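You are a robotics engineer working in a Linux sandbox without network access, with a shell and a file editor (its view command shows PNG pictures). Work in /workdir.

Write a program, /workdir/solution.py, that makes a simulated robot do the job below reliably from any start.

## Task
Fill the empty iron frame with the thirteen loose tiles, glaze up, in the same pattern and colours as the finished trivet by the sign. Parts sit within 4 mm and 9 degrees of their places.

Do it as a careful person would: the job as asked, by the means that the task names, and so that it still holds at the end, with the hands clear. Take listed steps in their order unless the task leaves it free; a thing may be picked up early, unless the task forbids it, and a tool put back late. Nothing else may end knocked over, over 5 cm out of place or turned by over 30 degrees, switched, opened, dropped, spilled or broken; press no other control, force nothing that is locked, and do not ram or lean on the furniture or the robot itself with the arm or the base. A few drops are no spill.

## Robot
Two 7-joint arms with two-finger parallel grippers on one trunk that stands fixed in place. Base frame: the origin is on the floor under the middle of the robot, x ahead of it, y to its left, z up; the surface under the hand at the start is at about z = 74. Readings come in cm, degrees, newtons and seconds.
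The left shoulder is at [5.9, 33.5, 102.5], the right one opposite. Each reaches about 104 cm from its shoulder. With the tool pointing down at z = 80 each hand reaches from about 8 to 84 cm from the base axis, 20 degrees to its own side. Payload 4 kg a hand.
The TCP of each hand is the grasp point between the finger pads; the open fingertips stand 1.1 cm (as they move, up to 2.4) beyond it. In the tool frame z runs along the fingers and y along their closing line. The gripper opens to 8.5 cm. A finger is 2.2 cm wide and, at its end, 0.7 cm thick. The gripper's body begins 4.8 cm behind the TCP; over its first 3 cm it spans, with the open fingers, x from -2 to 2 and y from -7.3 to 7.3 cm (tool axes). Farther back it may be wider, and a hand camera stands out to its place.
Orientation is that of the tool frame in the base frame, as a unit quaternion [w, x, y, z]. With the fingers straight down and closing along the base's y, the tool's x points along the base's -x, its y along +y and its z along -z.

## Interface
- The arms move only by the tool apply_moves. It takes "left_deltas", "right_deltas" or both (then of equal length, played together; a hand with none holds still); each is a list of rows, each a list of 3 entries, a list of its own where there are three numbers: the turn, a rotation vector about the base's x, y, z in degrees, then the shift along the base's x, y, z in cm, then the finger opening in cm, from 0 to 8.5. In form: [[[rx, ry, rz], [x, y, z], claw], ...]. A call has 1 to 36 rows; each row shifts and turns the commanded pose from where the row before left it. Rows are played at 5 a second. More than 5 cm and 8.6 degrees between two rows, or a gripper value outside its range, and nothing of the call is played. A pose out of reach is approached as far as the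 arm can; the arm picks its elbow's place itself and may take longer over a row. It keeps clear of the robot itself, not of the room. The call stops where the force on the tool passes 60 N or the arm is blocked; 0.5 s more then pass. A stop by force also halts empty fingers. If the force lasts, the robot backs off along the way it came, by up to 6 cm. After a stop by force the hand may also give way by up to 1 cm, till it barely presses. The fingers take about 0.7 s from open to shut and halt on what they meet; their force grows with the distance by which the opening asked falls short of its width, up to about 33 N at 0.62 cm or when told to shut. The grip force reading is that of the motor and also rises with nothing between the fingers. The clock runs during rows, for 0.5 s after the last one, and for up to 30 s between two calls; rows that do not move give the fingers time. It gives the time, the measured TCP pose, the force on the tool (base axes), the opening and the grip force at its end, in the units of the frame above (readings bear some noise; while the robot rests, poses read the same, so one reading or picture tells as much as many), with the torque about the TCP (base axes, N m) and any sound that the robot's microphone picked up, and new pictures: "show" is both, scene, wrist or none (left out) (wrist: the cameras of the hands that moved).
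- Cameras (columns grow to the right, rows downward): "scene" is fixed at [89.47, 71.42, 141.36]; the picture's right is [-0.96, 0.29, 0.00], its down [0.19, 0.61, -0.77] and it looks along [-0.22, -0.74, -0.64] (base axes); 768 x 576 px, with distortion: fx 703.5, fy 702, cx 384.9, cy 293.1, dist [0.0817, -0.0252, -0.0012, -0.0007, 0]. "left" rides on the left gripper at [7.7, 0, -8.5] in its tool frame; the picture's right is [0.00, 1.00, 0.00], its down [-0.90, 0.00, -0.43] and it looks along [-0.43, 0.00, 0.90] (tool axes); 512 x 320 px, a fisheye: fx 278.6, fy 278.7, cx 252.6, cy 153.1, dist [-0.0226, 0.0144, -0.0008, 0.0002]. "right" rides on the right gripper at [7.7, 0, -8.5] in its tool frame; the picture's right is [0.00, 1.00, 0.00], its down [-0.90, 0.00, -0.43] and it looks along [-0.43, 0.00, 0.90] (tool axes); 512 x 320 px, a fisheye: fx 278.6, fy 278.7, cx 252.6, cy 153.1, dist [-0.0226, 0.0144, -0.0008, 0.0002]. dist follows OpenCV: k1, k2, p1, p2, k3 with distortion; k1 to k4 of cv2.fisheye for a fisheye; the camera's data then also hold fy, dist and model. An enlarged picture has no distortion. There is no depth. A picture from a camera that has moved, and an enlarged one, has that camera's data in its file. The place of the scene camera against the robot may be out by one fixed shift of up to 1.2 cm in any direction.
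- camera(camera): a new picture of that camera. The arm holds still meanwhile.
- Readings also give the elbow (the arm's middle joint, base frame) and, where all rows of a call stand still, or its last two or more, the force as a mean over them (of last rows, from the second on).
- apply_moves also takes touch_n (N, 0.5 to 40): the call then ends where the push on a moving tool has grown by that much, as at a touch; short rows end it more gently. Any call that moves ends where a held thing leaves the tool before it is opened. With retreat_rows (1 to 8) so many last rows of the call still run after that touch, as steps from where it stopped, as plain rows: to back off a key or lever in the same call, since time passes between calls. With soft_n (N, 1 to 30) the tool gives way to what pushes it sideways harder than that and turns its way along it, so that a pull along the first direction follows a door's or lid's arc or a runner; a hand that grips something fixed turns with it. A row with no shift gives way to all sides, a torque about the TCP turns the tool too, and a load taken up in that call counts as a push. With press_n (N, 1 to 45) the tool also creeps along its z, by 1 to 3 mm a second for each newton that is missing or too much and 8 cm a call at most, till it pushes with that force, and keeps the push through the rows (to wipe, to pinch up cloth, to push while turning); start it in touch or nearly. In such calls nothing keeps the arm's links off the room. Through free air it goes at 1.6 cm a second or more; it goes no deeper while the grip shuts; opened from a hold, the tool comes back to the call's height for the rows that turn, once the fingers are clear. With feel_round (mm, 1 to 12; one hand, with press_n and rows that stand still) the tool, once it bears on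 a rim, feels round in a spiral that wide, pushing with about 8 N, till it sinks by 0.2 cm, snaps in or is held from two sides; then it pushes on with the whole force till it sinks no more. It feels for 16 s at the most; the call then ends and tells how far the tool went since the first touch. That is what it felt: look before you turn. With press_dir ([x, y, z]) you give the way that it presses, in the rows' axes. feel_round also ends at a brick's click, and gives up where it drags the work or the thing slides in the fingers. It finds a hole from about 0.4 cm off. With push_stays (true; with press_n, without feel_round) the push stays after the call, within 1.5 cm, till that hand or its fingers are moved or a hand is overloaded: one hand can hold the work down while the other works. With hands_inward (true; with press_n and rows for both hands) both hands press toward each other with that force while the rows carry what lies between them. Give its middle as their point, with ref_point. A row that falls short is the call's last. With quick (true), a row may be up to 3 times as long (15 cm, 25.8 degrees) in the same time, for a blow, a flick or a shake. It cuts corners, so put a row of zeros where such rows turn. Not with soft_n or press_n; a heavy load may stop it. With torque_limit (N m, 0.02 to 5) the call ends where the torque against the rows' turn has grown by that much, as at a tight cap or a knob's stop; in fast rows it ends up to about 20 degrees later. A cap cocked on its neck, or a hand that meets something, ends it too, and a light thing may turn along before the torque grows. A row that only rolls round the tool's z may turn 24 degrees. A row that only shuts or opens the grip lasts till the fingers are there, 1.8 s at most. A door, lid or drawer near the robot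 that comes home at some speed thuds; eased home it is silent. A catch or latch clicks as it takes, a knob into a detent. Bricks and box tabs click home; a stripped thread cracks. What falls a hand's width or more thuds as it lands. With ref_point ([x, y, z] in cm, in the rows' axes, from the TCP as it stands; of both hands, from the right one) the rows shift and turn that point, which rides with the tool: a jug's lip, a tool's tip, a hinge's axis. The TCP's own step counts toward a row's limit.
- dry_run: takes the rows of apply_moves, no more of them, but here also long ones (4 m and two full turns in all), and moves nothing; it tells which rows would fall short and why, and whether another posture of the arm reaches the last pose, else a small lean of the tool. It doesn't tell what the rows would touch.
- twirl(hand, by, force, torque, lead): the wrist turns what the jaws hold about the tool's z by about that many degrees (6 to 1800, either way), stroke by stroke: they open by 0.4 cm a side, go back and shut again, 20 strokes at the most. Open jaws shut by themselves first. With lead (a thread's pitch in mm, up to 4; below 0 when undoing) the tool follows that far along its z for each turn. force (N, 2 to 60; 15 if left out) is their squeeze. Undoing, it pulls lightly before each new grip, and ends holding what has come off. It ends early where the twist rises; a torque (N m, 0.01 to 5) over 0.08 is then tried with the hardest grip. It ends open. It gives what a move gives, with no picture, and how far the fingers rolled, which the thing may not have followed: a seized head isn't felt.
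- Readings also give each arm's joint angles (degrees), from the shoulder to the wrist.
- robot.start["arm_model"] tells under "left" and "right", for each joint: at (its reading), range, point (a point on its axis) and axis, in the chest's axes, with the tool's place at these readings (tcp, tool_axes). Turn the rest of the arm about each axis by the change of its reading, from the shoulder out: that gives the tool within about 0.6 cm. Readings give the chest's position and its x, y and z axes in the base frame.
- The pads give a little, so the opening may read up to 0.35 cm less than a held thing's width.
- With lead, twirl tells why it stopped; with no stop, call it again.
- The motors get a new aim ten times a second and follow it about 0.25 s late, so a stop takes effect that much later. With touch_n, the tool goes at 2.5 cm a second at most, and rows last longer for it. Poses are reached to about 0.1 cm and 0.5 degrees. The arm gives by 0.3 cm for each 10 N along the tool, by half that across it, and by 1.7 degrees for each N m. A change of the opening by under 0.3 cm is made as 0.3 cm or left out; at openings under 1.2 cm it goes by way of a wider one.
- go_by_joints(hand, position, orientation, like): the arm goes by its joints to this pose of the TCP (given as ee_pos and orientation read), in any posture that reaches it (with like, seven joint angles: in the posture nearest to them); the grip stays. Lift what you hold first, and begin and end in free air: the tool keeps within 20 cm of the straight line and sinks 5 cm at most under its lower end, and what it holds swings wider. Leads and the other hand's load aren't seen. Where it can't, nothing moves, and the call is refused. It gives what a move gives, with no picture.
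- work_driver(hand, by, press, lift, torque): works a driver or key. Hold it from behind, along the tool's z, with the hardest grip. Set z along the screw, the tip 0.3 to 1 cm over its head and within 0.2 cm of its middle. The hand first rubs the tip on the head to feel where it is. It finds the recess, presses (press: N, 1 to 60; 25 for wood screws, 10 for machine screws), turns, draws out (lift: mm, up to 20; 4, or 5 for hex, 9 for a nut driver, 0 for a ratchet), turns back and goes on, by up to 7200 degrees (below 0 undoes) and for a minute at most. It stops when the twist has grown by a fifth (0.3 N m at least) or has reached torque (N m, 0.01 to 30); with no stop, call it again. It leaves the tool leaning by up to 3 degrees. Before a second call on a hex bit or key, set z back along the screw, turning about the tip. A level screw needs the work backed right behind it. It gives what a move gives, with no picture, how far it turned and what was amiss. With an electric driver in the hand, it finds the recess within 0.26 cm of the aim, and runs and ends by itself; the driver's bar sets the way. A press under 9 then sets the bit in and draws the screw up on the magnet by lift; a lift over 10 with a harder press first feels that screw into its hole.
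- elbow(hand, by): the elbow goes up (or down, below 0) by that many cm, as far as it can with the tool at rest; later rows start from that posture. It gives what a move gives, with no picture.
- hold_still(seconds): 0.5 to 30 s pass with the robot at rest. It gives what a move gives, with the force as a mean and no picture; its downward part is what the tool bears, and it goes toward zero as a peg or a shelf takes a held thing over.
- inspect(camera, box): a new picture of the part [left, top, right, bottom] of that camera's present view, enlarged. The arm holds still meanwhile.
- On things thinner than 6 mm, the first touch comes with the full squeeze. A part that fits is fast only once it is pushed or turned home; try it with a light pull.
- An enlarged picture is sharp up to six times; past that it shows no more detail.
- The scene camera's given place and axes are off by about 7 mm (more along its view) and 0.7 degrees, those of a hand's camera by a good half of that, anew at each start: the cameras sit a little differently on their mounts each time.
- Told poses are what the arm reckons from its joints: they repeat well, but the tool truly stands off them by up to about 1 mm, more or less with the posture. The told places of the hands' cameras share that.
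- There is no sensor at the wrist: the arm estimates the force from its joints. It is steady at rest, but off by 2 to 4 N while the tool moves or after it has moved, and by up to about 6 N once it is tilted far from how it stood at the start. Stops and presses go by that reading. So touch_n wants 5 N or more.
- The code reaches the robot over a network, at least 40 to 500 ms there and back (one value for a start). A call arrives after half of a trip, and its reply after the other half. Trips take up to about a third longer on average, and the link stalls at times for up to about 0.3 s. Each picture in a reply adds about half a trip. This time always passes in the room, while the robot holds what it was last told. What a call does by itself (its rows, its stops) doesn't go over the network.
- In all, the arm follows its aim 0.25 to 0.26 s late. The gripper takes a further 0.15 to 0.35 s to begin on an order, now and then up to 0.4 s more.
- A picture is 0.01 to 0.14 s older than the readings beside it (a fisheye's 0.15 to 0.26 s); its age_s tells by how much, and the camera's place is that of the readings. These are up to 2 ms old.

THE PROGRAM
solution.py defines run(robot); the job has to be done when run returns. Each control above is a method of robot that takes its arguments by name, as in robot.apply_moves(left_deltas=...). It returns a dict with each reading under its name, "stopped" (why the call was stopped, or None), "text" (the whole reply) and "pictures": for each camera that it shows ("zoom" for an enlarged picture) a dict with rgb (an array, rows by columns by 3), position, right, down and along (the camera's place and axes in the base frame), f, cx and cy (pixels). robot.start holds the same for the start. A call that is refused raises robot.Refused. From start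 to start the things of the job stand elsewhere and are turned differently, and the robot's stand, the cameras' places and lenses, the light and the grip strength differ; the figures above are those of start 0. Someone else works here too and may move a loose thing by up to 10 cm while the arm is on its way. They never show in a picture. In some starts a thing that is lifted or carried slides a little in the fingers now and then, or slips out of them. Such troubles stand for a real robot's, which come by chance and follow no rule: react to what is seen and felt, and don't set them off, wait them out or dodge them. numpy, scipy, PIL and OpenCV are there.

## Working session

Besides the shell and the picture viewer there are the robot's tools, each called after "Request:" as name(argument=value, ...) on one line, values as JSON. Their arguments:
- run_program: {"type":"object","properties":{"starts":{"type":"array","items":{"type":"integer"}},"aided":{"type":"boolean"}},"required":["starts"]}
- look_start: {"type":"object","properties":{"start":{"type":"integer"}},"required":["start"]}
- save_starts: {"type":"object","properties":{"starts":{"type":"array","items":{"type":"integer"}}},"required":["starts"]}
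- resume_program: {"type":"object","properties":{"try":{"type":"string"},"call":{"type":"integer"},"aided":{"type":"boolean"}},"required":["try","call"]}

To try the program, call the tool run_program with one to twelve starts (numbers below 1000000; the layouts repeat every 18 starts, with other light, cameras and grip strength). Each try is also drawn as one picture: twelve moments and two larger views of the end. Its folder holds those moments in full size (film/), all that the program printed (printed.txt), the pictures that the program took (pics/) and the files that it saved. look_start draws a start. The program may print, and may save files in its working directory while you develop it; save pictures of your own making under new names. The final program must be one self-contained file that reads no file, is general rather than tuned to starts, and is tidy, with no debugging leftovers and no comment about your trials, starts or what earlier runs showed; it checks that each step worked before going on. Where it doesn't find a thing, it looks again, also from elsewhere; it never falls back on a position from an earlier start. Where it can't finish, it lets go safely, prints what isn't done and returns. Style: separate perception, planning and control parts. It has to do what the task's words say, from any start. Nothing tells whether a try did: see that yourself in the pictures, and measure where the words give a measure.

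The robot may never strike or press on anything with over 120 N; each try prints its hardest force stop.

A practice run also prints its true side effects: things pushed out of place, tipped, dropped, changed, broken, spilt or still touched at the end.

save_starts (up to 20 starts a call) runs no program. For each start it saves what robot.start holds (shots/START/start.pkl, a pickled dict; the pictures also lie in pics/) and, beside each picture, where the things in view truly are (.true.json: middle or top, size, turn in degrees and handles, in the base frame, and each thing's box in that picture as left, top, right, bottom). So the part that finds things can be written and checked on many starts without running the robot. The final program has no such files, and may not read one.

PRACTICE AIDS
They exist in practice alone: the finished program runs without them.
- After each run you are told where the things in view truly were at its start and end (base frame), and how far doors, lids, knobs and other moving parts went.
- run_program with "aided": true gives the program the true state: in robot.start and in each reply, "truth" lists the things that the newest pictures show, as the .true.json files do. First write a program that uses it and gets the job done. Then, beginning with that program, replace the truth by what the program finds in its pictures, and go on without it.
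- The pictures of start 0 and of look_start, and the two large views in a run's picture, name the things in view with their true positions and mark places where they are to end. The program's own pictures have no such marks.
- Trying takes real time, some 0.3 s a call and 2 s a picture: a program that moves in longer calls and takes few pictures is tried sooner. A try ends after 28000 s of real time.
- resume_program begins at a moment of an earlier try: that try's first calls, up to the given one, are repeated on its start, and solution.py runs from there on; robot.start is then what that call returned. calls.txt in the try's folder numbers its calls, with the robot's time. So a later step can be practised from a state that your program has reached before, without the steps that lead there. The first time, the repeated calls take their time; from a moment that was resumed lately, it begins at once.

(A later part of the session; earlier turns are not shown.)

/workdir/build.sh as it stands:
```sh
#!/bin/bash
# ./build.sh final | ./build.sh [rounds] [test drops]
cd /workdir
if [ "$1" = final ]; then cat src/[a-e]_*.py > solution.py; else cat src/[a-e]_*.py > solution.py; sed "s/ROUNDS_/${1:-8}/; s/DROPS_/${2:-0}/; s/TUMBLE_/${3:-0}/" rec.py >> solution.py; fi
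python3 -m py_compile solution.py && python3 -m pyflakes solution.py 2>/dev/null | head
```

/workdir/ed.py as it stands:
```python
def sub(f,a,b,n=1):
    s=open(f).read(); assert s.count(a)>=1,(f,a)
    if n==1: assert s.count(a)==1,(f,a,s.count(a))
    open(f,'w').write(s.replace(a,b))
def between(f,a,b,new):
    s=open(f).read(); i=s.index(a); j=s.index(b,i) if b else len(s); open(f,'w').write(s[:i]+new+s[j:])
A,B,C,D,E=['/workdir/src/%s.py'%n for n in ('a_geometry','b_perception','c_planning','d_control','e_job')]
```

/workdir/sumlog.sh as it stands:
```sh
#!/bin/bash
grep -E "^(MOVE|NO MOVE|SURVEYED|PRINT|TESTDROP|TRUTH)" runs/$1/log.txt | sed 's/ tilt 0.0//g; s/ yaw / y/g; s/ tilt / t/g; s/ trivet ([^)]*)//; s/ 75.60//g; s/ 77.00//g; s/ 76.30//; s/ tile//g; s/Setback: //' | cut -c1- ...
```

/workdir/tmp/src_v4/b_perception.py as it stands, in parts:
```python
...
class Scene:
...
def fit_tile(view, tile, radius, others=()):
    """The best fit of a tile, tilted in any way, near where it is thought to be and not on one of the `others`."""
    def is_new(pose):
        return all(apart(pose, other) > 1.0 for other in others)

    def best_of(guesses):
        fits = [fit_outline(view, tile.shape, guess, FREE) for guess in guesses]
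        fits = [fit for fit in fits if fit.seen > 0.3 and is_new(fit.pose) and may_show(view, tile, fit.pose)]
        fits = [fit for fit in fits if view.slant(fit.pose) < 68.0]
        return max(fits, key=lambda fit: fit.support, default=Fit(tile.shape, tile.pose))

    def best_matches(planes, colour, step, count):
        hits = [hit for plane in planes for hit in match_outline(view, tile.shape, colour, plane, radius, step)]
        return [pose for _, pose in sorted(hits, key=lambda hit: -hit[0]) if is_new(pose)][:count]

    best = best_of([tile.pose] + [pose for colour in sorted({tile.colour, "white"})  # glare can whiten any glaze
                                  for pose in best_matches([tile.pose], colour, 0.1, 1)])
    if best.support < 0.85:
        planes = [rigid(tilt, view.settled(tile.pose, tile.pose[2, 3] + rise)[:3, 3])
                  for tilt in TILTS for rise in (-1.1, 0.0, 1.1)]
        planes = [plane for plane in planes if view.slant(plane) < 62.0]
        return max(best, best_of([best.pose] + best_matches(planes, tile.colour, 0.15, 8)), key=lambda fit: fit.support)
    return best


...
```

View /workdir/tmp/m.png

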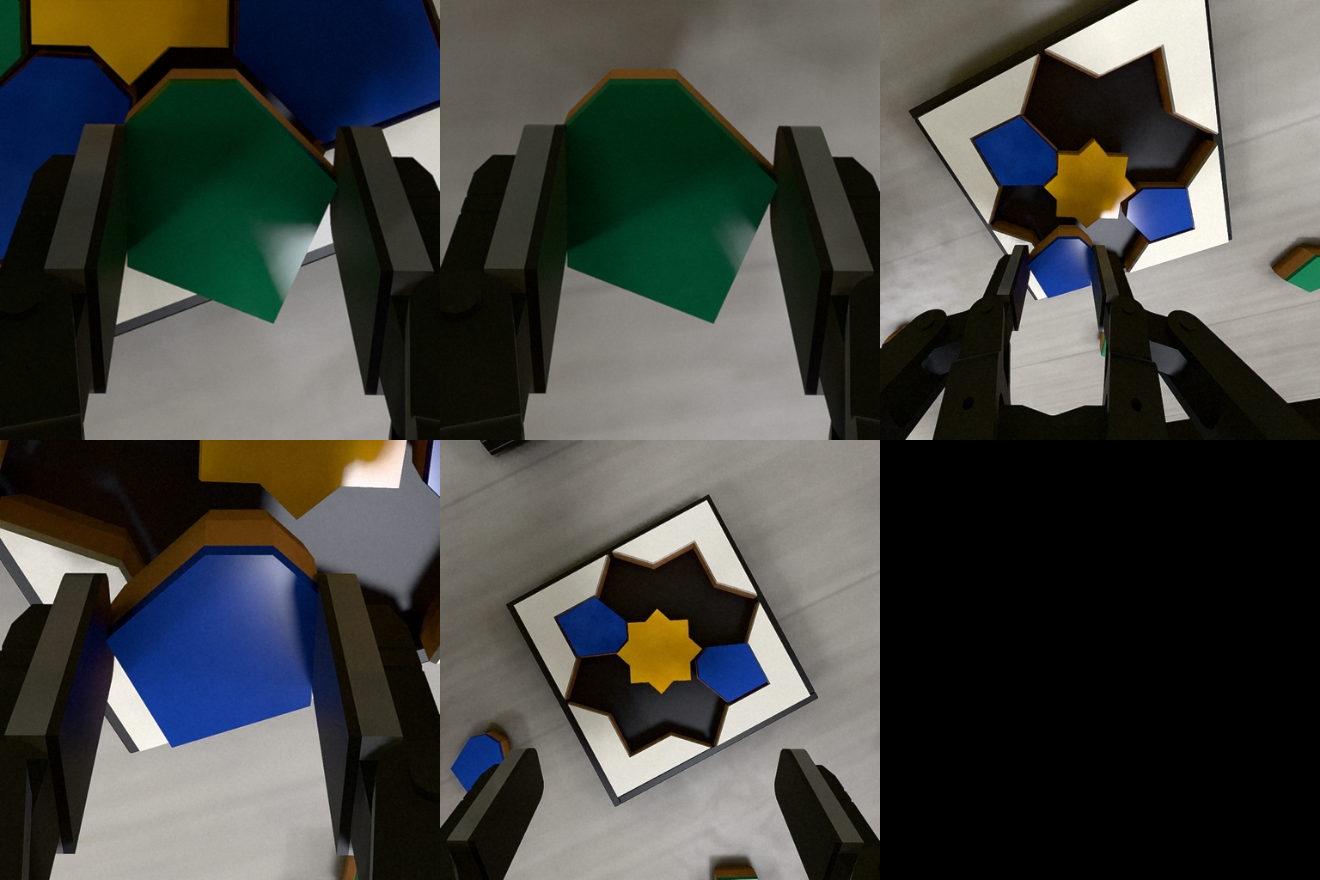

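```bash
cd /workdir && cat > tmp/e6.py <<'EOF'
from ed import *
sub(B,'''        return max(best, best_of([best.pose] + best_matches(planes, tile.colour, 0.15, 8)), key=lambda fit: fit.support)
    return best
''','''        tilted = best_of([best.pose] + best_matches(planes, tile.colour, 0.15, 8))
        if tilted.support > best.support + 0.08:
            return tilted
    return best
''')
EOF
PYTHONPATH=. python3 tmp/e6.py; ./build.sh 12 1 1.0
```

```text
(no output)
```

Request:
run_program(starts=[112,113,114,115,116,117,118,119], aided=true)

```text
start 112: the program ran to its end; ended at 787 s after 411 calls; force stops 0; side effects: none; picture: runs/013_start112/film.png
truly, at the start (base frame, cm): empty iron frame middle [64.0, 5.3, 75.1], turned -92.0 degrees; star tile middle [79.9, -13.4, 74.8], turned 44.0 degrees; green petal tile middle [53.8, 19.6, 74.8], turned 50.0 degrees; green petal tile middle [66.1, -16.4, 74.8], turned -13.0 degrees; green petal tile middle [77.5, 29.1, 74.8], turned -171.0 degrees; green petal tile middle [53.6, -9.5, 74.8], turned 141.0 degrees; blue petal tile middle [72.5, -7.9, 74.8], turned 99.0 degrees; blue petal tile middle [64.9, 27.8, 74.8], turned -22.0 degrees; blue petal tile middle [51.1, -16.8, 74.8], turned 93.0 degrees; blue petal tile middle [64.1, 20.2, 74.8], turned 79.0 degrees; corner tile middle [59.6, 39.6, 74.8], turned 56.0 degrees; corner tile middle [61.0, -28.0, 74.8], turned -146.0 degrees; corner tile middle [81.1, 17.7, 74.8], turned 23.0 degrees; corner tile middle [90.4, -14.9, 74.8], turned 150.0 degrees; finished trivet middle [85.0, 3.3, 75.5], turned -90.0 degrees
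truly, at the end (base frame, cm): empty iron frame middle [64.0, 5.3, 75.1], turned -92.0 degrees; star tile middle [64.1, 5.2, 76.2], turned 43.0 degrees; green petal tile middle [68.6, 5.1, 76.2], turned -2.0 degrees; green petal tile middle [63.8, 0.7, 76.2], turned -92.0 degrees; green petal tile middle [59.4, 5.5, 76.2], turned 177.0 degrees; green petal tile middle [64.3, 9.7, 76.2], turned 84.0 degrees; blue petal tile middle [67.4, 8.4, 76.2], turned 41.0 degrees; blue petal tile middle [67.1, 1.9, 76.2], turned -49.0 degrees; blue petal tile middle [60.7, 2.0, 76.2], turned -137.0 degrees; blue petal tile middle [60.8, 8.6, 76.2], turned 133.0 degrees; corner tile middle [60.6, 8.9, 76.2], turned 87.0 degrees; corner tile middle [67.4, 1.6, 76.2], turned -92.0 degrees; corner tile middle [67.7, 8.7, 76.2], turned -2.0 degrees; corner tile middle [60.4, 1.8, 76.2], turned 178.0 degrees
Setback: test drop.
Setback: the left arm was stopped: stopped in row 5 (left hand): the held thing left the tool; the commanded pose is now the measured one.
Setback: the white corner does not lie as it did.
Setback: the white corner does not lie as it did.
Done.

start 113: the program ran to its end; ended at 1034 s after 498 calls; force stops 0; side effects: none; picture: runs/013_start113/film.png
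truly, at the start (base frame, cm): empty iron frame middle [68.8, 4.6, 75.1], turned -92.0 degrees; star tile middle [81.8, -11.0, 74.8], turned 45.0 degrees; green petal tile middle [58.7, 19.9, 74.8], turned 33.0 degrees; green petal tile middle [74.0, -16.6, 74.8], turned -1.0 degrees; green petal tile middle [78.5, 31.7, 74.8], turned -177.0 degrees; green petal tile middle [55.9, -10.3, 74.8], turned 79.0 degrees; blue petal tile middle [64.3, -8.6, 74.8], turned 54.0 degrees; blue petal tile middle [64.3, 28.1, 74.8], turned -23.0 degrees; blue petal tile middle [63.8, -18.3, 74.8], turned 86.0 degrees; blue petal tile middle [66.7, 16.8, 74.8], turned 76.0 degrees; corner tile middle [55.3, 33.4, 74.8], turned 70.0 degrees; corner tile middle [61.3, -25.9, 74.8], turned 180.0 degrees; corner tile middle [77.8, 19.9, 74.8], turned 42.0 degrees; corner tile middle [74.8, -26.7, 74.8], turned 93.0 degrees
truly, at the end (base frame, cm): empty iron frame middle [68.8, 4.6, 75.1], turned -92.0 degrees; star tile middle [68.9, 4.6, 76.2], turned 42.0 degrees; green petal tile middle [68.6, 0.1, 76.2], turned -94.0 degrees; green petal tile middle [73.4, 4.5, 76.2], turned 1.0 degrees; green petal tile middle [64.4, 4.7, 76.2], turned 179.0 degrees; green petal tile middle [69.0, 9.2, 76.2], turned 89.0 degrees; blue petal tile middle [72.2, 7.8, 76.2], turned 43.0 degrees; blue petal tile middle [72.1, 1.2, 76.2], turned -49.0 degrees; blue petal tile middle [65.5, 1.5, 76.2], turned -140.0 degrees; blue petal tile middle [65.8, 8.1, 76.2], turned 134.0 degrees; corner tile middle [65.5, 8.3, 76.2], turned 89.0 degrees; corner tile middle [72.6, 8.1, 76.2], turned -3.0 degrees; corner tile middle [72.3, 0.9, 76.2], turned -93.0 degrees; corner tile middle [65.1,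 1.3, 76.2], turned 176.0 degrees
Setback: the fingers did not get hold of the white corner.
Setback: the right arm was stopped: stopped in row 9 (right hand): the held thing left the tool; the commanded pose is now the measured one.
Setback: the white corner does not lie well in its place.
Setback: a tile has left its place in the frame.
Setback: test drop.
Setback: the left arm was stopped: stopped in row 6 (left hand): the held thing left the tool; the commanded pose is now the measured one.
Done.

start 114: the program ran to its end; ended at 681 s after 354 calls; force stops 0; side effects: none; picture: runs/013_start114/film.png
truly, at the start (base frame, cm): empty iron frame middle [64.8, 6.2, 75.1], turned -87.0 degrees; star tile middle [76.7, -7.0, 74.8], turned 23.0 degrees; green petal tile middle [49.2, 9.6, 74.8], turned 28.0 degrees; green petal tile middle [66.1, -20.1, 74.8], turned 33.0 degrees; green petal tile middle [82.0, 23.5, 74.8], turned -180.0 degrees; green petal tile middle [52.9, -9.8, 74.8], turned 138.0 degrees; blue petal tile middle [66.7, -10.7, 74.8], turned 64.0 degrees; blue petal tile middle [63.1, 30.3, 74.8], turned -25.0 degrees; blue petal tile middle [53.2, -19.2, 74.8], turned 120.0 degrees; blue petal tile middle [64.2, 21.5, 74.8], turned 61.0 degrees; corner tile middle [66.6, 40.6, 74.8], turned 105.0 degrees; corner tile middle [58.0, -29.4, 74.8], turned 180.0 degrees; corner tile middle [83.2, 14.6, 74.8], turned 17.0 degrees; corner tile middle [78.9, -22.5, 74.8], turned 131.0 degrees
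truly, at the end (base frame, cm): empty iron frame middle [64.8, 6.2, 75.1], turned -87.0 degrees; star tile middle [64.8, 6.2, 76.2], turned 48.0 degrees; green petal tile middle [69.3, 6.5, 76.2], turned 2.0 degrees; green petal tile middle [65.0, 1.7, 76.2], turned -87.0 degrees; green petal tile middle [60.3, 5.9, 76.2], turned -175.0 degrees; green petal tile middle [64.6, 10.7, 76.2], turned 94.0 degrees; blue petal tile middle [61.5, 9.1, 76.2], turned 139.0 degrees; blue petal tile middle [68.2, 3.1, 76.2], turned -41.0 degrees; blue petal tile middle [61.8, 2.7, 76.2], turned -132.0 degrees; blue petal tile middle [67.8, 9.5, 76.2], turned 48.0 degrees; corner tile middle [68.5, 2.8, 76.2], turned -86.0 degrees; corner tile middle [61.5, 2.4, 76.2], turned -177.0 degrees; corner tile middle [68.2, 9.9, 76.2], turned 3.0 degrees; corner tile middle [61.1, 9.5, 76.2], turned 93.0 degrees
Setback: the white corner did not go down into its place.
Setback: test drop.
Done.

start 115: the program ran to its end; ended at 678 s after 358 calls; force stops 0; side effects: none; picture: runs/013_start115/film.png
truly, at the start (base frame, cm): empty iron frame middle [65.9, 6.6, 75.1], turned -88.0 degrees; star tile middle [81.3, -10.6, 74.8], turned 24.0 degrees; green petal tile middle [49.4, 6.6, 74.8], turned 14.0 degrees; green petal tile middle [66.7, -16.8, 74.8], turned 18.0 degrees; green petal tile middle [76.1, 27.6, 74.8], turned 173.0 degrees; green petal tile middle [54.5, -8.5, 74.8], turned 157.0 degrees; blue petal tile middle [69.4, -9.7, 74.8], turned 74.0 degrees; blue petal tile middle [61.1, 22.5, 74.8], turned -82.0 degrees; blue petal tile middle [55.5, -19.4, 74.8], turned 107.0 degrees; blue petal tile middle [69.0, 20.8, 74.8], turned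 54.0 degrees; corner tile middle [62.7, 36.6, 74.8], turned 87.0 degrees; corner tile middle [60.0, -28.3, 74.8], turned 158.0 degrees; corner tile middle [78.5, 13.0, 74.8], turned 24.0 degrees; corner tile middle [79.6, -24.5, 74.8], turned 107.0 degrees
truly, at the end (base frame, cm): empty iron frame middle [65.9, 6.6, 75.1], turned -88.0 degrees; star tile middle [66.0, 6.6, 76.2], turned 47.0 degrees; green petal tile middle [70.6, 6.7, 76.2], turned 3.0 degrees; green petal tile middle [66.2, 2.0, 76.2], turned -86.0 degrees; green petal tile middle [65.8, 11.1, 76.2], turned 91.0 degrees; green petal tile middle [61.5, 6.4, 76.2], turned -178.0 degrees; blue petal tile middle [62.7, 9.6, 76.2], turned 136.0 degrees; blue petal tile middle [62.8, 3.2, 76.2], turned -133.0 degrees; blue petal tile middle [69.1, 9.9, 76.2], turned 48.0 degrees; blue petal tile middle [69.2, 3.5, 76.2], turned -42.0 degrees; corner tile middle [69.4, 10.2, 76.2], turned 2.0 degrees; corner tile middle [62.6, 2.9, 76.2], turned -179.0 degrees; corner tile middle [69.6, 3.1, 76.2], turned -88.0 degrees; corner tile middle [62.4, 10.1, 76.2], turned 91.0 degrees
Setback: the yellow star does not lie as it did.
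Setback: test drop.
Done.

start 116: the program ran to its end; ended at 679 s after 345 calls; force stops 0; side effects: none; picture: runs/013_start116/film.png
truly, at the start (base frame, cm): empty iron frame middle [65.8, 5.0, 75.1], turned -93.0 degrees; star tile middle [82.2, -6.2, 74.8], turned 49.0 degrees; green petal tile middle [54.1, 19.6, 74.8], turned 41.0 degrees; green petal tile middle [66.8, -22.7, 74.8], turned 58.0 degrees; green petal tile middle [82.6, 24.7, 74.8], turned 171.0 degrees; green petal tile middle [48.9, -5.4, 74.8], turned 117.0 degrees; blue petal tile middle [70.5, -10.4, 74.8], turned 82.0 degrees; blue petal tile middle [70.0, 26.4, 74.8], turned -11.0 degrees; blue petal tile middle [54.9, -17.1, 74.8], turned 117.0 degrees; blue petal tile middle [67.9, 18.2, 74.8], turned 61.0 degrees; corner tile middle [51.7, 37.3, 74.8], turned 78.0 degrees; corner tile middle [56.7, -27.2, 74.8], turned -162.0 degrees; corner tile middle [78.0, 17.1, 74.8], turned -4.0 degrees; corner tile middle [77.6, -20.1, 74.8], turned 110.0 degrees
truly, at the end (base frame, cm): empty iron frame middle [65.8, 5.0, 75.1], turned -93.0 degrees; star tile middle [65.8, 5.0, 76.2], turned 43.0 degrees; green petal tile middle [70.4, 4.8, 76.2], turned 0.0 degrees; green petal tile middle [65.5, 0.4, 76.2], turned -92.0 degrees; green petal tile middle [61.2, 5.3, 76.2], turned 176.0 degrees; green petal tile middle [66.1, 9.6, 76.2], turned 88.0 degrees; blue petal tile middle [62.7, 8.3, 76.2], turned 130.0 degrees; blue petal tile middle [68.8, 1.5, 76.2], turned -48.0 degrees; blue petal tile middle [62.3, 2.0, 76.2], turned -139.0 degrees; blue petal tile middle [69.2, 8.2, 76.2], turned 41.0 degrees; corner tile middle [62.4, 8.7, 76.2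], turned 87.0 degrees; corner tile middle [69.1, 1.3, 76.2], turned -93.0 degrees; corner tile middle [69.6, 8.4, 76.2], turned -3.0 degrees; corner tile middle [62.1, 1.7, 76.2], turned 177.0 degrees
Setback: test drop.
Setback: the yellow star does not lie as it did.
Done.

start 117: the program ran to its end; ended at 756 s after 304 calls; force stops 0; side effects: none; picture: runs/013_start117/film.png
truly, at the start (base frame, cm): empty iron frame middle [69.9, 4.3, 75.1], turned -91.0 degrees; star tile middle [77.6, -8.6, 74.8], turned 42.0 degrees; green petal tile middle [52.9, 10.5, 74.8], turned 34.0 degrees; green petal tile middle [67.4, -19.1, 74.8], turned 8.0 degrees; green petal tile middle [76.0, 27.0, 74.8], turned 165.0 degrees; green petal tile middle [57.4, -8.1, 74.8], turned 87.0 degrees; blue petal tile middle [68.4, -11.1, 74.8], turned 48.0 degrees; blue petal tile middle [61.1, 21.9, 74.8], turned -22.0 degrees; blue petal tile middle [46.7, -5.1, 74.8], turned 73.0 degrees; blue petal tile middle [69.1, 16.9, 74.8], turned 73.0 degrees; corner tile middle [53.7, 37.5, 74.8], turned 48.0 degrees; corner tile middle [52.7, -28.2, 74.8], turned -176.0 degrees; corner tile middle [85.2, 16.1, 74.8], turned -3.0 degrees; corner tile middle [68.5, -27.9, 74.8], turned 124.0 degrees
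truly, at the end (base frame, cm): empty iron frame middle [69.9, 4.3, 75.1], turned -91.0 degrees; star tile middle [69.9, 4.3, 76.2], turned 44.0 degrees; green petal tile middle [69.8, -0.3, 76.2], turned -91.0 degrees; green petal tile middle [67.4, -19.1, 74.8], turned 8.0 degrees; green petal tile middle [76.0, 27.0, 74.8], turned 165.0 degrees; green petal tile middle [65.4, 4.3, 76.2], turned 179.0 degrees; blue petal tile middle [70.6, 8.5, 76.9], turned 169.0 degrees; blue petal tile middle [73.0, 1.1, 76.2], turned -47.0 degrees; blue petal tile middle [66.6, 1.1, 76.2], turned -136.0 degrees; blue petal tile middle [69.1, 16.9, 74.8], turned 73.0 degrees; corner tile middle [66.3, 8.0, 76.2], turned 89.0 degrees; corner tile middle [73.2, 0.6, 76.2], turned -91.0 degrees; corner tile middle [73.5, 7.7, 76.2], turned -3.0 degrees; corner tile middle [66.3, 0.9, 76.2], turned 180.0 degrees
Setback: test drop.
Setback: the left arm was stopped: stopped in row 5 (left hand): the held thing left the tool; the commanded pose is now the measured one.
Not done. Not in place: green petal, blue petal, green petal, blue petal.

start 118: the program ran to its end; ended at 782 s after 356 calls; force stops 0; side effects: none; picture: runs/013_start118/film.png
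truly, at the start (base frame, cm): empty iron frame middle [64.9, 6.2, 75.1], turned -89.0 degrees; star tile middle [78.2, -13.4, 74.8], turned 24.0 degrees; green petal tile middle [53.8, 19.1, 74.8], turned 20.0 degrees; green petal tile middle [66.6, -22.9, 74.8], turned 27.0 degrees; green petal tile middle [78.0, 29.9, 74.8], turned 178.0 degrees; green petal tile middle [49.5, -5.5, 74.8], turned 149.0 degrees; blue petal tile middle [63.5, -9.8, 74.8], turned 90.0 degrees; blue petal tile middle [71.0, 28.8, 74.8], turned -63.0 degrees; blue petal tile middle [51.4, -14.4, 74.8], turned 79.0 degrees; blue petal tile middle [67.1, 19.7, 74.8], turned 52.0 degrees; corner tile middle [54.8, 28.6, 74.8], turned 121.0 degrees; corner tile middle [56.8, -29.7, 74.8], turned -168.0 degrees; corner tile middle [81.5, 15.5, 74.8], turned 0.0 degrees; corner tile middle [93.9, -11.8, 74.8], turned 152.0 degrees
truly, at the end (base frame, cm): empty iron frame middle [64.9, 6.2, 75.1], turned -89.0 degrees; star tile middle [65.0, 6.3, 76.2], turned 45.0 degrees; green petal tile middle [69.5, 6.3, 76.2], turned -2.0 degrees; green petal tile middle [64.9, 1.8, 76.2], turned -89.0 degrees; green petal tile middle [65.0, 10.8, 76.2], turned 91.0 degrees; green petal tile middle [60.4, 6.2, 76.2], turned -179.0 degrees; blue petal tile middle [61.8, 3.1, 76.2], turned -135.0 degrees; blue petal tile middle [68.2, 2.9, 76.2], turned -44.0 degrees; blue petal tile middle [61.6, 9.5, 76.2], turned 136.0 degrees; blue petal tile middle [68.2, 9.5, 76.2], turned 44.0 degrees; corner tile middle [61.3, 9.7, 76.2], turned 90.0 degrees; corner tile middle [61.5, 2.6, 76.2], turned -180.0 degrees; corner tile middle [68.4, 9.8, 76.2], turned 1.0 degrees; corner tile middle [68.6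, 2.7, 76.2], turned -89.0 degrees
Setback: test drop.
Done.

start 119: the program ran to its end; ended at 584 s after 309 calls; force stops 0; side effects: none; picture: runs/013_start119/film.png
truly, at the start (base frame, cm): empty iron frame middle [63.3, 4.0, 75.1], turned -81.0 degrees; star tile middle [79.3, -13.7, 74.8], turned 10.0 degrees; green petal tile middle [55.0, 17.5, 74.8], turned 29.0 degrees; green petal tile middle [71.6, -18.3, 74.8], turned -12.0 degrees; green petal tile middle [76.1, 27.5, 74.8], turned -153.0 degrees; green petal tile middle [59.2, -10.9, 74.8], turned 127.0 degrees; blue petal tile middle [69.4, -10.4, 74.8], turned 50.0 degrees; blue petal tile middle [66.5, 32.2, 74.8], turned -34.0 degrees; blue petal tile middle [46.8, -5.6, 74.8], turned 75.0 degrees; blue petal tile middle [64.1, 19.4, 74.8], turned 73.0 degrees; corner tile middle [56.9, 33.9, 74.8], turned 64.0 degrees; corner tile middle [58.7, -26.1, 74.8], turned -177.0 degrees; corner tile middle [78.1, 16.9, 74.8], turned 23.0 degrees; corner tile middle [94.5, -15.1, 74.8], turned 120.0 degrees
truly, at the end (base frame, cm): empty iron frame middle [63.3, 4.0, 75.1], turned -81.0 degrees; star tile middle [63.3, 4.0, 76.2], turned 9.0 degrees; green petal tile middle [67.9, 4.6, 76.2], turned 10.0 degrees; green petal tile middle [64.1, -0.6, 76.2], turned -80.0 degrees; green petal tile middle [62.4, 8.5, 76.2], turned 99.0 degrees; green petal tile middle [58.8, 3.3, 76.2], turned -170.0 degrees; blue petal tile middle [67.1, 1.2, 76.2], turned -36.0 degrees; blue petal tile middle [60.5, 0.3, 76.2], turned -125.0 degrees; blue petal tile middle [59.6, 6.6, 76.2], turned 144.0 degrees; blue petal tile middle [66.0, 7.6, 76.2], turned 55.0 degrees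; corner tile middle [66.3, 8.0, 76.2], turned 9.0 degrees; corner tile middle [60.2, -0.1, 76.2], turned -171.0 degrees; corner tile middle [67.4, 1.0, 76.2], turned -81.0 degrees; corner tile middle [59.2, 6.9, 76.2], turned 100.0 degrees
Setback: the left arm was stopped: stopped in row 4 (left hand): the held thing left the tool; the commanded pose is now the measured one.
Done.
```

```bash
cd /workdir; for s in 117 113 112; do echo == $s; grep -E "^(MOVE|NO MOVE|SURVEYED|PRINT|TESTDROP|TRUTH|    match_solid)" runs/013_start$s/log.txt | grep -v "SLOT" | grep -v "TRUTH odd \[\]" | sed 's/ tilt 0.0//g; s/ yaw / y/g; s/ tilt / t/g; s/ trivet ([^)]*)//; s/ 75.60//g; s/ 77.00//g; s/ 76.30//; s/ tile//g; s/Setback: //' | cut -c1-190; done
```

```text
== 117
SURVEYED frame (69.81 4.39 y88.4) open 13 loose 13 unseen [] odd []
TESTDROP blue petal off [-1.3 -4.9] at (69.07 4.02 84.36 y92.6 t62.1)
PRINT test drop.
TRUTH odd [('blue petal', [70.6, 8.5, 76.9], 169.0, 147)]
    match_solid blue petal (70.94 8.81 76.19 y74.4 t152.8) ratio 0.95 area 11.2 from (70.73 8.47 y0.0)
SURVEYED frame (69.99 4.24 y88.5) open 8 loose 8 unseen [] odd ['blue petal(70.94 8.81 76.19 y74.4 t152.8)']
PRINT the left arm was stopped: stopped in row 5 (left hand): the held thing left the tool; the commanded pose is now the measured one.
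TRUTH odd [('blue petal', [70.6, 8.5, 76.9], 169.0, 147)]
    match_solid blue petal (70.93 8.80 76.19 y70.1 t152.2) ratio 0.95 area 11.1 from (70.70 8.48 y0.0)
SURVEYED frame (69.81 4.42 y88.4) open 6 loose 6 unseen [] odd ['blue petal(70.93 8.80 76.19 y70.1 t152.2)']
NO MOVE; open 4 loose ['blue petal(68.99 17.02 y73.2)', 'green petal(76.19 27.02 y164.7)', 'green petal(67.37 -19.17 y12.2)', 'blue petal(70.93 8.80 76.19 y70.1 t152.2)']
TRUTH odd [('blue petal', [70.6, 8.5, 76.9], 169.0, 147)]
    match_solid blue petal (70.90 8.81 76.20 y76.2 t152.9) ratio 0.96 area 11.2 from (70.72 8.46 y0.0)
SURVEYED frame (69.82 4.40 y88.4) open 4 loose 4 unseen [] odd ['blue petal(70.90 8.81 76.20 y76.2 t152.9)']
NO MOVE; open 4 loose ['blue petal(68.96 16.99 y73.2)', 'green petal(76.16 26.99 y164.7)', 'green petal(67.37 -19.17 y6.1)', 'blue petal(70.90 8.81 76.20 y76.2 t152.9)']
PRINT Not done. Not in place: green petal, blue petal, green petal, blue petal.
== 113
SURVEYED frame (69.03 4.76 y87.7) open 13 loose 13 unseen [] odd []
PRINT the fingers did not get hold of the white corner.
SURVEYED frame (68.78 4.63 y87.3) open 12 loose 12 unseen [] odd []
PRINT the right arm was stopped: stopped in row 9 (right hand): the held thing left the tool; the commanded pose is now the measured one.
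SURVEYED frame (68.77 4.68 y87.3) open 12 loose 12 unseen [] odd []
PRINT the white corner does not lie well in its place.
SURVEYED frame (69.02 4.68 y87.6) open 11 loose 11 unseen [] odd []
PRINT a has left its place in the frame.
SURVEYED frame (69.01 4.68 y87.6) open 12 loose 12 unseen [] odd ['white corner(64.74 9.61 y88.2)']
MOVE white corner (64.74 9.61 y88.2) left hlr -92/0/-0 w 1.93 cost 1.9 ASIDE -27/0/-0 (52.00 10.00 y152.9)
SURVEYED frame (68.99 4.70 y87.6) open 12 loose 12 unseen [] odd []
TESTDROP white corner off [0.1 0.3] at (69.11 8.39 85.64 y-70.1 t74.2)
PRINT test drop.
TRUTH odd [('corner', [67.2, 8.3, 76.7], -73.0, 9)]
SURVEYED frame (68.99 4.67 y87.6) open 11 loose 11 unseen [] odd ['white corner(68.65 7.32 77.38 y-73.4 t9.9)']
MOVE white corner (68.65 7.32 77.38 y-73.4 t9.9) left hlr 17/10/10 w 1.93 cost 2.2 ASIDE -29/9/-0 (52.00 8.00 y-119.0)
SURVEYED frame (68.99 4.67 y87.6) open 11 loose 11 unseen [] odd []
MOVE blue petal (64.48 -8.57 y54.9) left hlr -103/40/-0 w 3.66 cost 4.9 ASIDE -36/40/-0 (54.00 -2.00 y121.0)
MOVE white corner (64.01 -12.14 y-137.6) right hlr 42/0/-0 w 1.93 cost 0.0 ASIDE 124/0/-0 (50.00 -18.00 y-55.7)
PRINT the left arm was stopped: stopped in row 6 (left hand): the held thing left the tool; the commanded pose is now the measured one.
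SURVEYED frame (69.00 4.67 y87.6) open 3 loose 3 unseen [] odd []
NO MOVE; open 0 loose []
SURVEYED frame (68.98 4.70 y87.6) open 0 loose 0 unseen [] odd []
NO MOVE; open 0 loose []
PRINT Done.
== 112
SURVEYED frame (64.12 5.42 y87.8) open 13 loose 13 unseen [] odd []
TESTDROP white corner off [ 0.1 -1.8] at (56.86 -0.50 82.69 y-110.0 t81.6)
PRINT test drop.
TRUTH odd [('corner', [59.8, 6.8, 76.9], -136.0, 13)]
SURVEYED frame (63.97 5.30 y87.7) open 13 loose 13 unseen [] odd ['white corner(59.95 5.07 77.68 y-136.1 t12.7)']
MOVE white corner (59.95 5.07 77.68 y-136.1 t12.7) left hlr -46/0/1 w 1.93 cost 1.0 ASIDE -33/13/-0 (48.00 6.00 y-123.1)
PRINT the left arm was stopped: stopped in row 5 (left hand): the held thing left the tool; the commanded pose is now the measured one.
TRUTH odd [('corner', [60.4, 7.0, 76.8], -139.0, 11)]
SURVEYED frame (64.13 5.42 y87.8) open 13 loose 13 unseen [] odd ['white corner(60.29 5.22 y-139.6)']
MOVE white corner (60.29 5.22 y-139.6) left hlr 40/0/-0 w 1.93 cost 0.3 ASIDE -33/0/-0 (48.00 6.00 y146.9)
PRINT the white corner does not lie as it did.
TRUTH odd [('corner', [60.4, 7.0, 76.8], -139.0, 11)]
SURVEYED frame (64.14 5.43 y87.9) open 13 loose 13 unseen [] odd ['white corner(60.24 5.20 y-139.6)']
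MOVE white corner (60.24 5.20 y-139.6) right hlr 40/0/-0 w 1.93 cost 0.9 ASIDE 43/0/-0 (48.00 6.00 y-136.7)
PRINT the white corner does not lie as it did.
TRUTH odd [('corner', [60.4, 7.0, 76.8], -139.0, 11)]
SURVEYED frame (63.95 5.30 y87.7) open 13 loose 13 unseen [] odd ['white corner(60.42 5.30 77.52 y-138.9 t10.8)']
MOVE white corner (60.42 5.30 77.52 y-138.9 t10.8) right hlr -49/-0/1 w 1.93 cost 1.5 ASIDE 43/11/-0 (48.00 6.00 y-46.7)
SURVEYED frame (63.94 5.28 y87.8) open 13 loose 13 unseen [] odd []
MOVE white corner (88.58 -15.40 y149.3) right hlr 59/40/-0 w 1.93 cost 4.2 ASIDE 7/40/-0 (70.00 -26.00 y96.7)
NO MOVE; open 0 loose []
SURVEYED frame (63.95 5.28 y87.7) open 0 loose 0 unseen [] odd []
NO MOVE; open 0 loose []
PRINT Done.
```

```bash
cd /workdir && for s in 114 115 116 118; do echo == $s; grep -E "^(MOVE|NO MOVE|PRINT|TRUTH|    match_solid)" runs/013_start$s/log.txt | grep -v "SLOT" | grep -v "TRUTH odd \[\]" | sed 's/ tilt 0.0//g; s/ yaw / y/g; s/ tilt / t/g; s/ trivet ([^)]*)//; s/ 75.60//g; s/ 77.00//g; s/ 76.30//; s/ tile//g; s/Setback: //' | cut -c1-170; done
```

```text
== 114
PRINT the white corner did not go down into its place.
PRINT test drop.
TRUTH odd [('corner', [62.4, 10.5, 76.7], -87.0, 9)]
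MOVE white corner (63.89 9.43 77.46 y-86.3 t9.1) left hlr 4/0/9 w 1.93 cost 1.4 ASIDE -16/-1/-0 (52.00 20.00 y-106.4)
NO MOVE; open 0 loose []
NO MOVE; open 0 loose []
PRINT Done.
== 115
PRINT the yellow star does not lie as it did.
PRINT test drop.
TRUTH odd [('blue petal', [68.0, 2.5, 77.1], 30.0, 90)]
    match_solid blue petal (67.59 3.17 77.21 y13.1 t83.1) ratio 0.87 area 8.1 from (67.80 3.28 y0.0)
MOVE blue petal (67.59 3.17 77.21 y13.1 t83.1) right hlr 30/10/7 w 1.60 cost 6.1 ASIDE 34/-0/42 (52.00 -2.00 76.48 y27.1 t48.0)
NO MOVE; open 0 loose []
NO MOVE; open 0 loose []
PRINT Done.
== 116
PRINT test drop.
TRUTH odd [('star', [62.1, 7.5, 77.2], 57.0, 27)]
MOVE yellow star (62.34 7.42 78.06 y99.4 t27.6) right hlr 29/10/15 w 5.43 cost 1.7 ASIDE 42/33/-0 (52.00 8.00 75.69 y109.5)
PRINT the yellow star does not lie as it did.
NO MOVE; open 0 loose []
NO MOVE; open 0 loose []
PRINT Done.
== 118
MOVE white corner (92.17 -12.30 y152.2) right hlr -28/50/-0 w 1.93 cost 5.1 ASIDE 6/50/-0 (58.00 -28.00 y-174.0)
PRINT test drop.
TRUTH odd [('corner', [54.4, 0.6, 77.4], 0.0, 77)]
    match_solid white corner (55.37 1.62 76.35 y-0.7 t76.8) ratio 0.79 area 8.7 from (54.71 -1.21 y0.0)
MOVE white corner (55.37 1.62 76.35 y-0.7 t76.8) left hlr -1/-10/0 w 1.93 cost 1.4 ASIDE -65/50/0 (48.00 4.00 76.15 y-65.1 t16.8)
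NO MOVE; open 0 loose []
NO MOVE; open 0 loose []
PRINT Done.
```

```bash
cd /workdir && cat > ctx.sh <<'EOF'
#!/bin/bash
# ctx.sh run pattern before after [occurrence]
n=$(grep -n "$2" runs/$1/log.txt | sed -n "${5:-1}p" | cut -d: -f1); sed -n "$((n-$3)),$((n+$4))p" runs/$1/log.txt | sed 's/ J\[[^]]*\]//; s/ tilt 0.0//g; s/ yaw / y/g; s/ tilt / t/g' | cut -c1-${6:-215}
EOF
chmod +x ctx.sh; ./ctx.sh 013_start113 "did not get hold" 9 0; echo; ./ctx.sh 013_start113 "does not lie well" 18 12; echo;  ./ctx.sh 013_start113 "has left its place" 8 0; echo; ./ctx.sh 013_start114 "did not go down" 15 0; echo; grep "locate_tile white" runs/013_start112/log.txt | grep " (60\.[2-4]" | cut -c1-200
```

```text
    locate_frame (68.78 4.63 76.30 y87.3) from (68.74 4.66 76.30 y87.3) 0.92/1.00 0.92/1.00 0.92/1.00 0.92/1.00
  [57] t=131.8 travel<pick r [58.8, -25.2, 81.2] err [0.0, 0.02, -0.05] [-0.3, 0.1, -0.0] w=8.47 F=[0.1, 0.9, 0.3] 
  [58] picture 20 pick f=555
    locate_tile white corner (60.04 -27.14 75.60 y179.8) from (59.95 -27.06 75.60 y178.5) 1.00/1.00 1.00/1.00 1.00/1.00 1.00/1.00
  [59] t=134.1 travel<pick r [58.9, -25.5, 79.6] err [-0.01, -0.13, -0.03] [0.1, -0.0, 0.2] w=3.32 F=[-1.8, 0.5, -0.4] 
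  [60] t=136.2 feel_to<pick r [58.9, -25.3, 77.4] err [0.02, 0.09, -0.01] [0.1, -0.0, 0.2] w=3.32 F=[0.6, -0.7, -0.9] 
  [61] t=137.9 set_claw<pick r [58.9, -25.3, 77.4]  w=1.23 F=[0.5, -0.7, -1.0] 
  [62] t=139.6 set_claw<pick r [58.9, -25.3, 77.4]  w=3.32 F=[0.6, -0.6, -1.0] 
  [63] t=141.1 travel<withdraw r [58.9, -25.3, 80.4] err [-0.02, -0.03, 0.02] [0.0, 0.0, 0.0] w=3.32 F=[1.7, -0.2, 0.2] 
PRINT Setback: the fingers did not get hold of the white corner.

  [110] t=257.9 travel<pick l [56.6, 35.8, 81.1] err [0.12, 0.06, 0.01] [-0.3, 0.2, 0.3] w=8.51 F=[0.4, -0.2, 1.0] 
  [111] picture 36 pick f=595
    locate_tile white corner (54.63 35.08 75.60 y69.9) from (54.62 35.19 75.60 y70.2) 1.00/1.00 1.00/1.00 1.00/1.00 1.00/1.00
  [112] t=260.8 travel<pick l [56.4, 35.6, 79.7] err [-0.06, -0.02, -0.03] [0.2, 0.1, -0.3] w=3.28 F=[0.5, 0.2, 0.1] 
  [113] t=262.8 feel_to<pick l [56.5, 35.6, 77.4] err [0.06, -0.02, 0.0] [-0.1, -0.1, 0.2] w=3.28 F=[0.0, 0.7, 0.5] 
  [114] t=264.8 set_claw<pick l [56.5, 35.6, 77.4]  w=1.91 F=[0.1, 1.0, 0.1] 
  [115] t=266.6 travel<carry l [56.5, 35.7, 81.2] err [-0.03, 0.05, 0.03] [0.0, 0.0, 0.0] w=1.91 F=[0.5, -0.3, -0.6] 
  [116] t=269.5 travel<carry l [65.9, 10.8, 81.2] err [-0.06, 0.01, -0.02] [0.2, 0.1, -0.1] w=1.91 F=[0.7, 0.6, -1.2] 
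  [117] picture 37 place f=278
  [118] picture 38 see_grip f=493
    locate_tile white corner (64.00 9.82 78.80 y88.3) from (64.34 9.72 79.39 y87.6 t0.3) 0.94/0.59 0.84/0.55 0.70/0.52 0.73/0.52
  [119] t=271.7 feel_to<place l [66.4, 10.7, 81.3] err [0.04, 0.0, 0.01] [-0.0, 0.0, 0.1] w=1.91 F=[-0.1, -0.3, -0.6] 
  [120] t=273.2 feel_to<place l [66.3, 10.7, 80.6] err [0.0, 0.01, -0.05] [-0.0, -0.1, -0.4] w=1.91 F=[1.6, -0.3, -0.2] 
  [121] t=275.1 feel_to<lower_to l [66.3, 10.7, 79.5] err [-0.01, 0.0, 0.07] [-0.0, -0.1, 0.1] w=1.91 F=[0.2, -0.1, 0.0] 
  [122] t=276.6 set_claw<let_go l [66.3, 10.7, 79.5]  w=2.64 F=[0.2, -0.2, 0.0] 
  [123] t=278.1 travel<withdraw l [66.3, 10.7, 82.5] err [0.02, 0.03, 0.0] [-0.1, 0.0, 0.0] w=2.64 F=[0.6, -1.7, -0.4] 
  [124] picture 39 place f=597
    locate_tile white corner (64.73 9.64 77.00 y88.4) from (64.41 9.70 77.00 y87.7) 1.00/0.78 1.00/0.78 1.00/0.78 1.00/0.78
PRINT Setback: the white corner does not lie well in its place.
  [125] t=280.8 travel<rise l [66.3, 10.7, 87.4] err [-0.04, -0.01, -0.01] [0.2, -0.0, 0.0] w=2.64 F=[0.5, 0.0, -0.4] 
SURVEY
  [126] t=282.9 travel<look_down l [64.1, 6.9, 86.4] err [0.03, -0.03, 0.01] [0.1, 0.0, 0.2] w=8.51 F=[0.2, -1.1, 0.6] 
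  [127] picture 40 look_down<measure_frame f=381
    locate_frame (69.02 4.68 76.30 y87.6) from (69.01 4.71 76.30 y87.7) 1.00/1.00 1.00/1.00 1.00/1.00 1.00/1.00
TRUTH odd []
    glance white (64.42 9.68 77.00 y87.6) unclear was open 0.67/1.00
  [128] t=285.1 travel<look_down l [59.4, 11.7, 83.1] err [0.01, 0.03, -0.03] [-0.2, -0.2, -0.2] w=8.51 F=[0.6, -0.5, 0.9] 
  [129] picture 41 look_down<look_closely f=585
    locate_tile white corner (64.71 9.60 77.00 y88.2) from (64.42 9.68 77.00 y87.6) 1.00/1.00 1.00/1.00 1.00/1.00 1.00/1.00
  [130] t=289.6 travel<look_at_table l [72.7, 20.0, 100.1] err [0.05, 0.04, 0.01] [-0.2, 0.4, -0.0] w=8.51 F=[-0.9, -1.3, 0.6] 
  [131] picture 42 look_at_table f=275

  [137] t=309.1 travel<park r [42.0, -40.1, 98.0] err [-0.03, -0.06, -0.06] [-0.1, -0.1, 0.2] w=8.51 F=[-0.2, -0.2, 0.7] 
  [138] t=312.4 travel<look_down l [64.1, 6.9, 86.4] err [-0.0, -0.05, -0.02] [-0.2, 0.2, 0.2] w=8.51 F=[-0.2, -1.4, 0.3] 
  [139] picture 45 look_down<measure_frame f=378
    locate_frame (68.96 4.73 76.30 y87.6) from (69.02 4.68 76.30 y87.6) 0.97/1.00 0.97/1.00 0.97/1.00 0.97/1.00
    glance white (64.37 9.72 77.00 y87.6) unclear was filled 0.69/1.00
  [140] t=314.6 travel<look_down l [59.3, 11.8, 83.2] err [-0.05, 0.05, 0.07] [0.2, -0.1, -0.5] w=8.51 F=[0.4, -1.4, 0.1] 
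  [141] picture 46 look_down<look_closely f=591
    locate_tile white corner (64.75 9.61 77.00 y88.2) from (64.37 9.72 77.00 y87.6) 0.69/1.00 1.00/1.00 1.00/1.00 0.67/1.00
PRINT Setback: a tile has left its place in the frame.

    locate_frame (64.96 6.32 76.30 y3.0) from (64.80 6.14 76.30 y3.3) 1.00/1.00 1.00/1.00 1.00/1.00 1.00/1.00
  [75] t=168.9 travel<pick l [66.7, 43.5, 81.0] err [-0.01, 0.09, -0.05] [0.0, -0.1, -0.4] w=8.5 F=[-0.6, -1.4, 0.2] 
  [76] picture 25 pick f=576
    locate_tile white corner (65.16 41.66 75.60 y104.5) from (65.51 41.95 75.60 y102.4) 1.00/1.00 1.00/1.00 1.00/1.00 1.00/1.00
  [77] t=171.5 travel<pick l [66.3, 43.1, 79.7] err [0.02, -0.09, 0.03] [-0.2, 0.1, 0.1] w=3.35 F=[-0.4, -0.4, 1.2] 
  [78] t=173.6 feel_to<pick l [66.4, 43.3, 77.3] err [0.05, 0.09, -0.02] [0.1, -0.2, 0.1] w=3.35 F=[-1.4, -0.9, 2.1] 
  [79] t=175.8 set_claw<pick l [66.4, 43.2, 77.4]  w=1.91 F=[-1.0, -0.8, 2.0] 
  [80] t=177.7 travel<carry l [66.3, 43.3, 81.2] err [-0.05, 0.04, 0.01] [0.1, -0.1, 0.0] w=1.91 F=[-0.7, -0.5, 0.2] 
  [81] t=181.3 travel<carry l [70.8, 9.8, 81.2] err [0.01, -0.1, 0.07] [0.4, 0.1, -0.0] w=1.91 F=[-0.8, -1.4, 0.2] 
  [82] picture 26 place f=272
  [83] picture 27 see_grip f=486
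    locate_tile white corner (69.59 10.75 79.97 y3.1) from (69.51 11.28 79.49 y3.0 t0.4) 0.89/0.62 0.89/0.62 0.81/0.62 0.78/0.62
  [84] t=184.8 feel_to<place l [70.8, 10.4, 80.0] err [0.09, 0.0, -0.11] [0.0, 0.0, 0.1] w=1.91 F=[-1.1, -1.0, 0.2] 
  [85] t=186.0 feel_to<place l [70.7, 10.5, 79.8] err [-0.0, 0.03, 0.28] [0.3, 0.0, 0.1] w=1.91 F=[-0.5, 0.0, 5.5] 
  [86] t=188.0 feel_to<lower_to l [70.7, 10.3, 79.2] err [0.04, -0.15, 0.41] [-0.1, -0.2, 0.1] w=1.91 F=[-1.7, -1.2, 9.1] 
PRINT Setback: the white corner did not go down into its place.

    locate_tile white corner (60.66 -29.75 75.60 yaw -146.6 tilt 0.0) from (60.45 -29.80 75.60 yaw -146.3 tilt 0.0) 1.00/1.00 1.00/1.00 1.00/1.00 1.00/1.00
    locate_tile white corner (60.29 5.22 77.00 yaw -139.6 tilt 0.0) from (60.38 5.26 77.40 yaw -139.1 tilt 0.0) 1.00/1.00 1.00/1.00 0.97/1.00 0.97/1.00
    locate_tile white corner (60.44 5.35 77.38 yaw -138.9 tilt 10.7) from (60.29 5.22 77.00 yaw -139.6 tilt 0.0) 1.00/1.00 1.00/1.00 0.48/1.00 0.52/1.00
    locate_tile white corner (60.24 5.20 77.00 yaw -139.6 tilt 0.0) from (60.38 5.27 77.40 yaw -139.0 tilt 0.0) 1.00/1.00 1.00/1.00 0.91/1.00 0.91/1.00
    locate_tile white corner (60.29 5.16 77.38 yaw -139.1 tilt 10.7) from (60.24 5.20 77.00 yaw -139.6 tilt 0.0) 0.59/1.00 1.00/0.98 0.45/1.00 0.57/1.00
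    locate_tile white corner (60.42 5.30 77.52 yaw -138.9 tilt 10.8) from (60.34 5.14 77.40 yaw -139.2 tilt 0.0) 1.00/1.00 1.00/1.00 0.83/1.00 0.83/1.00
```

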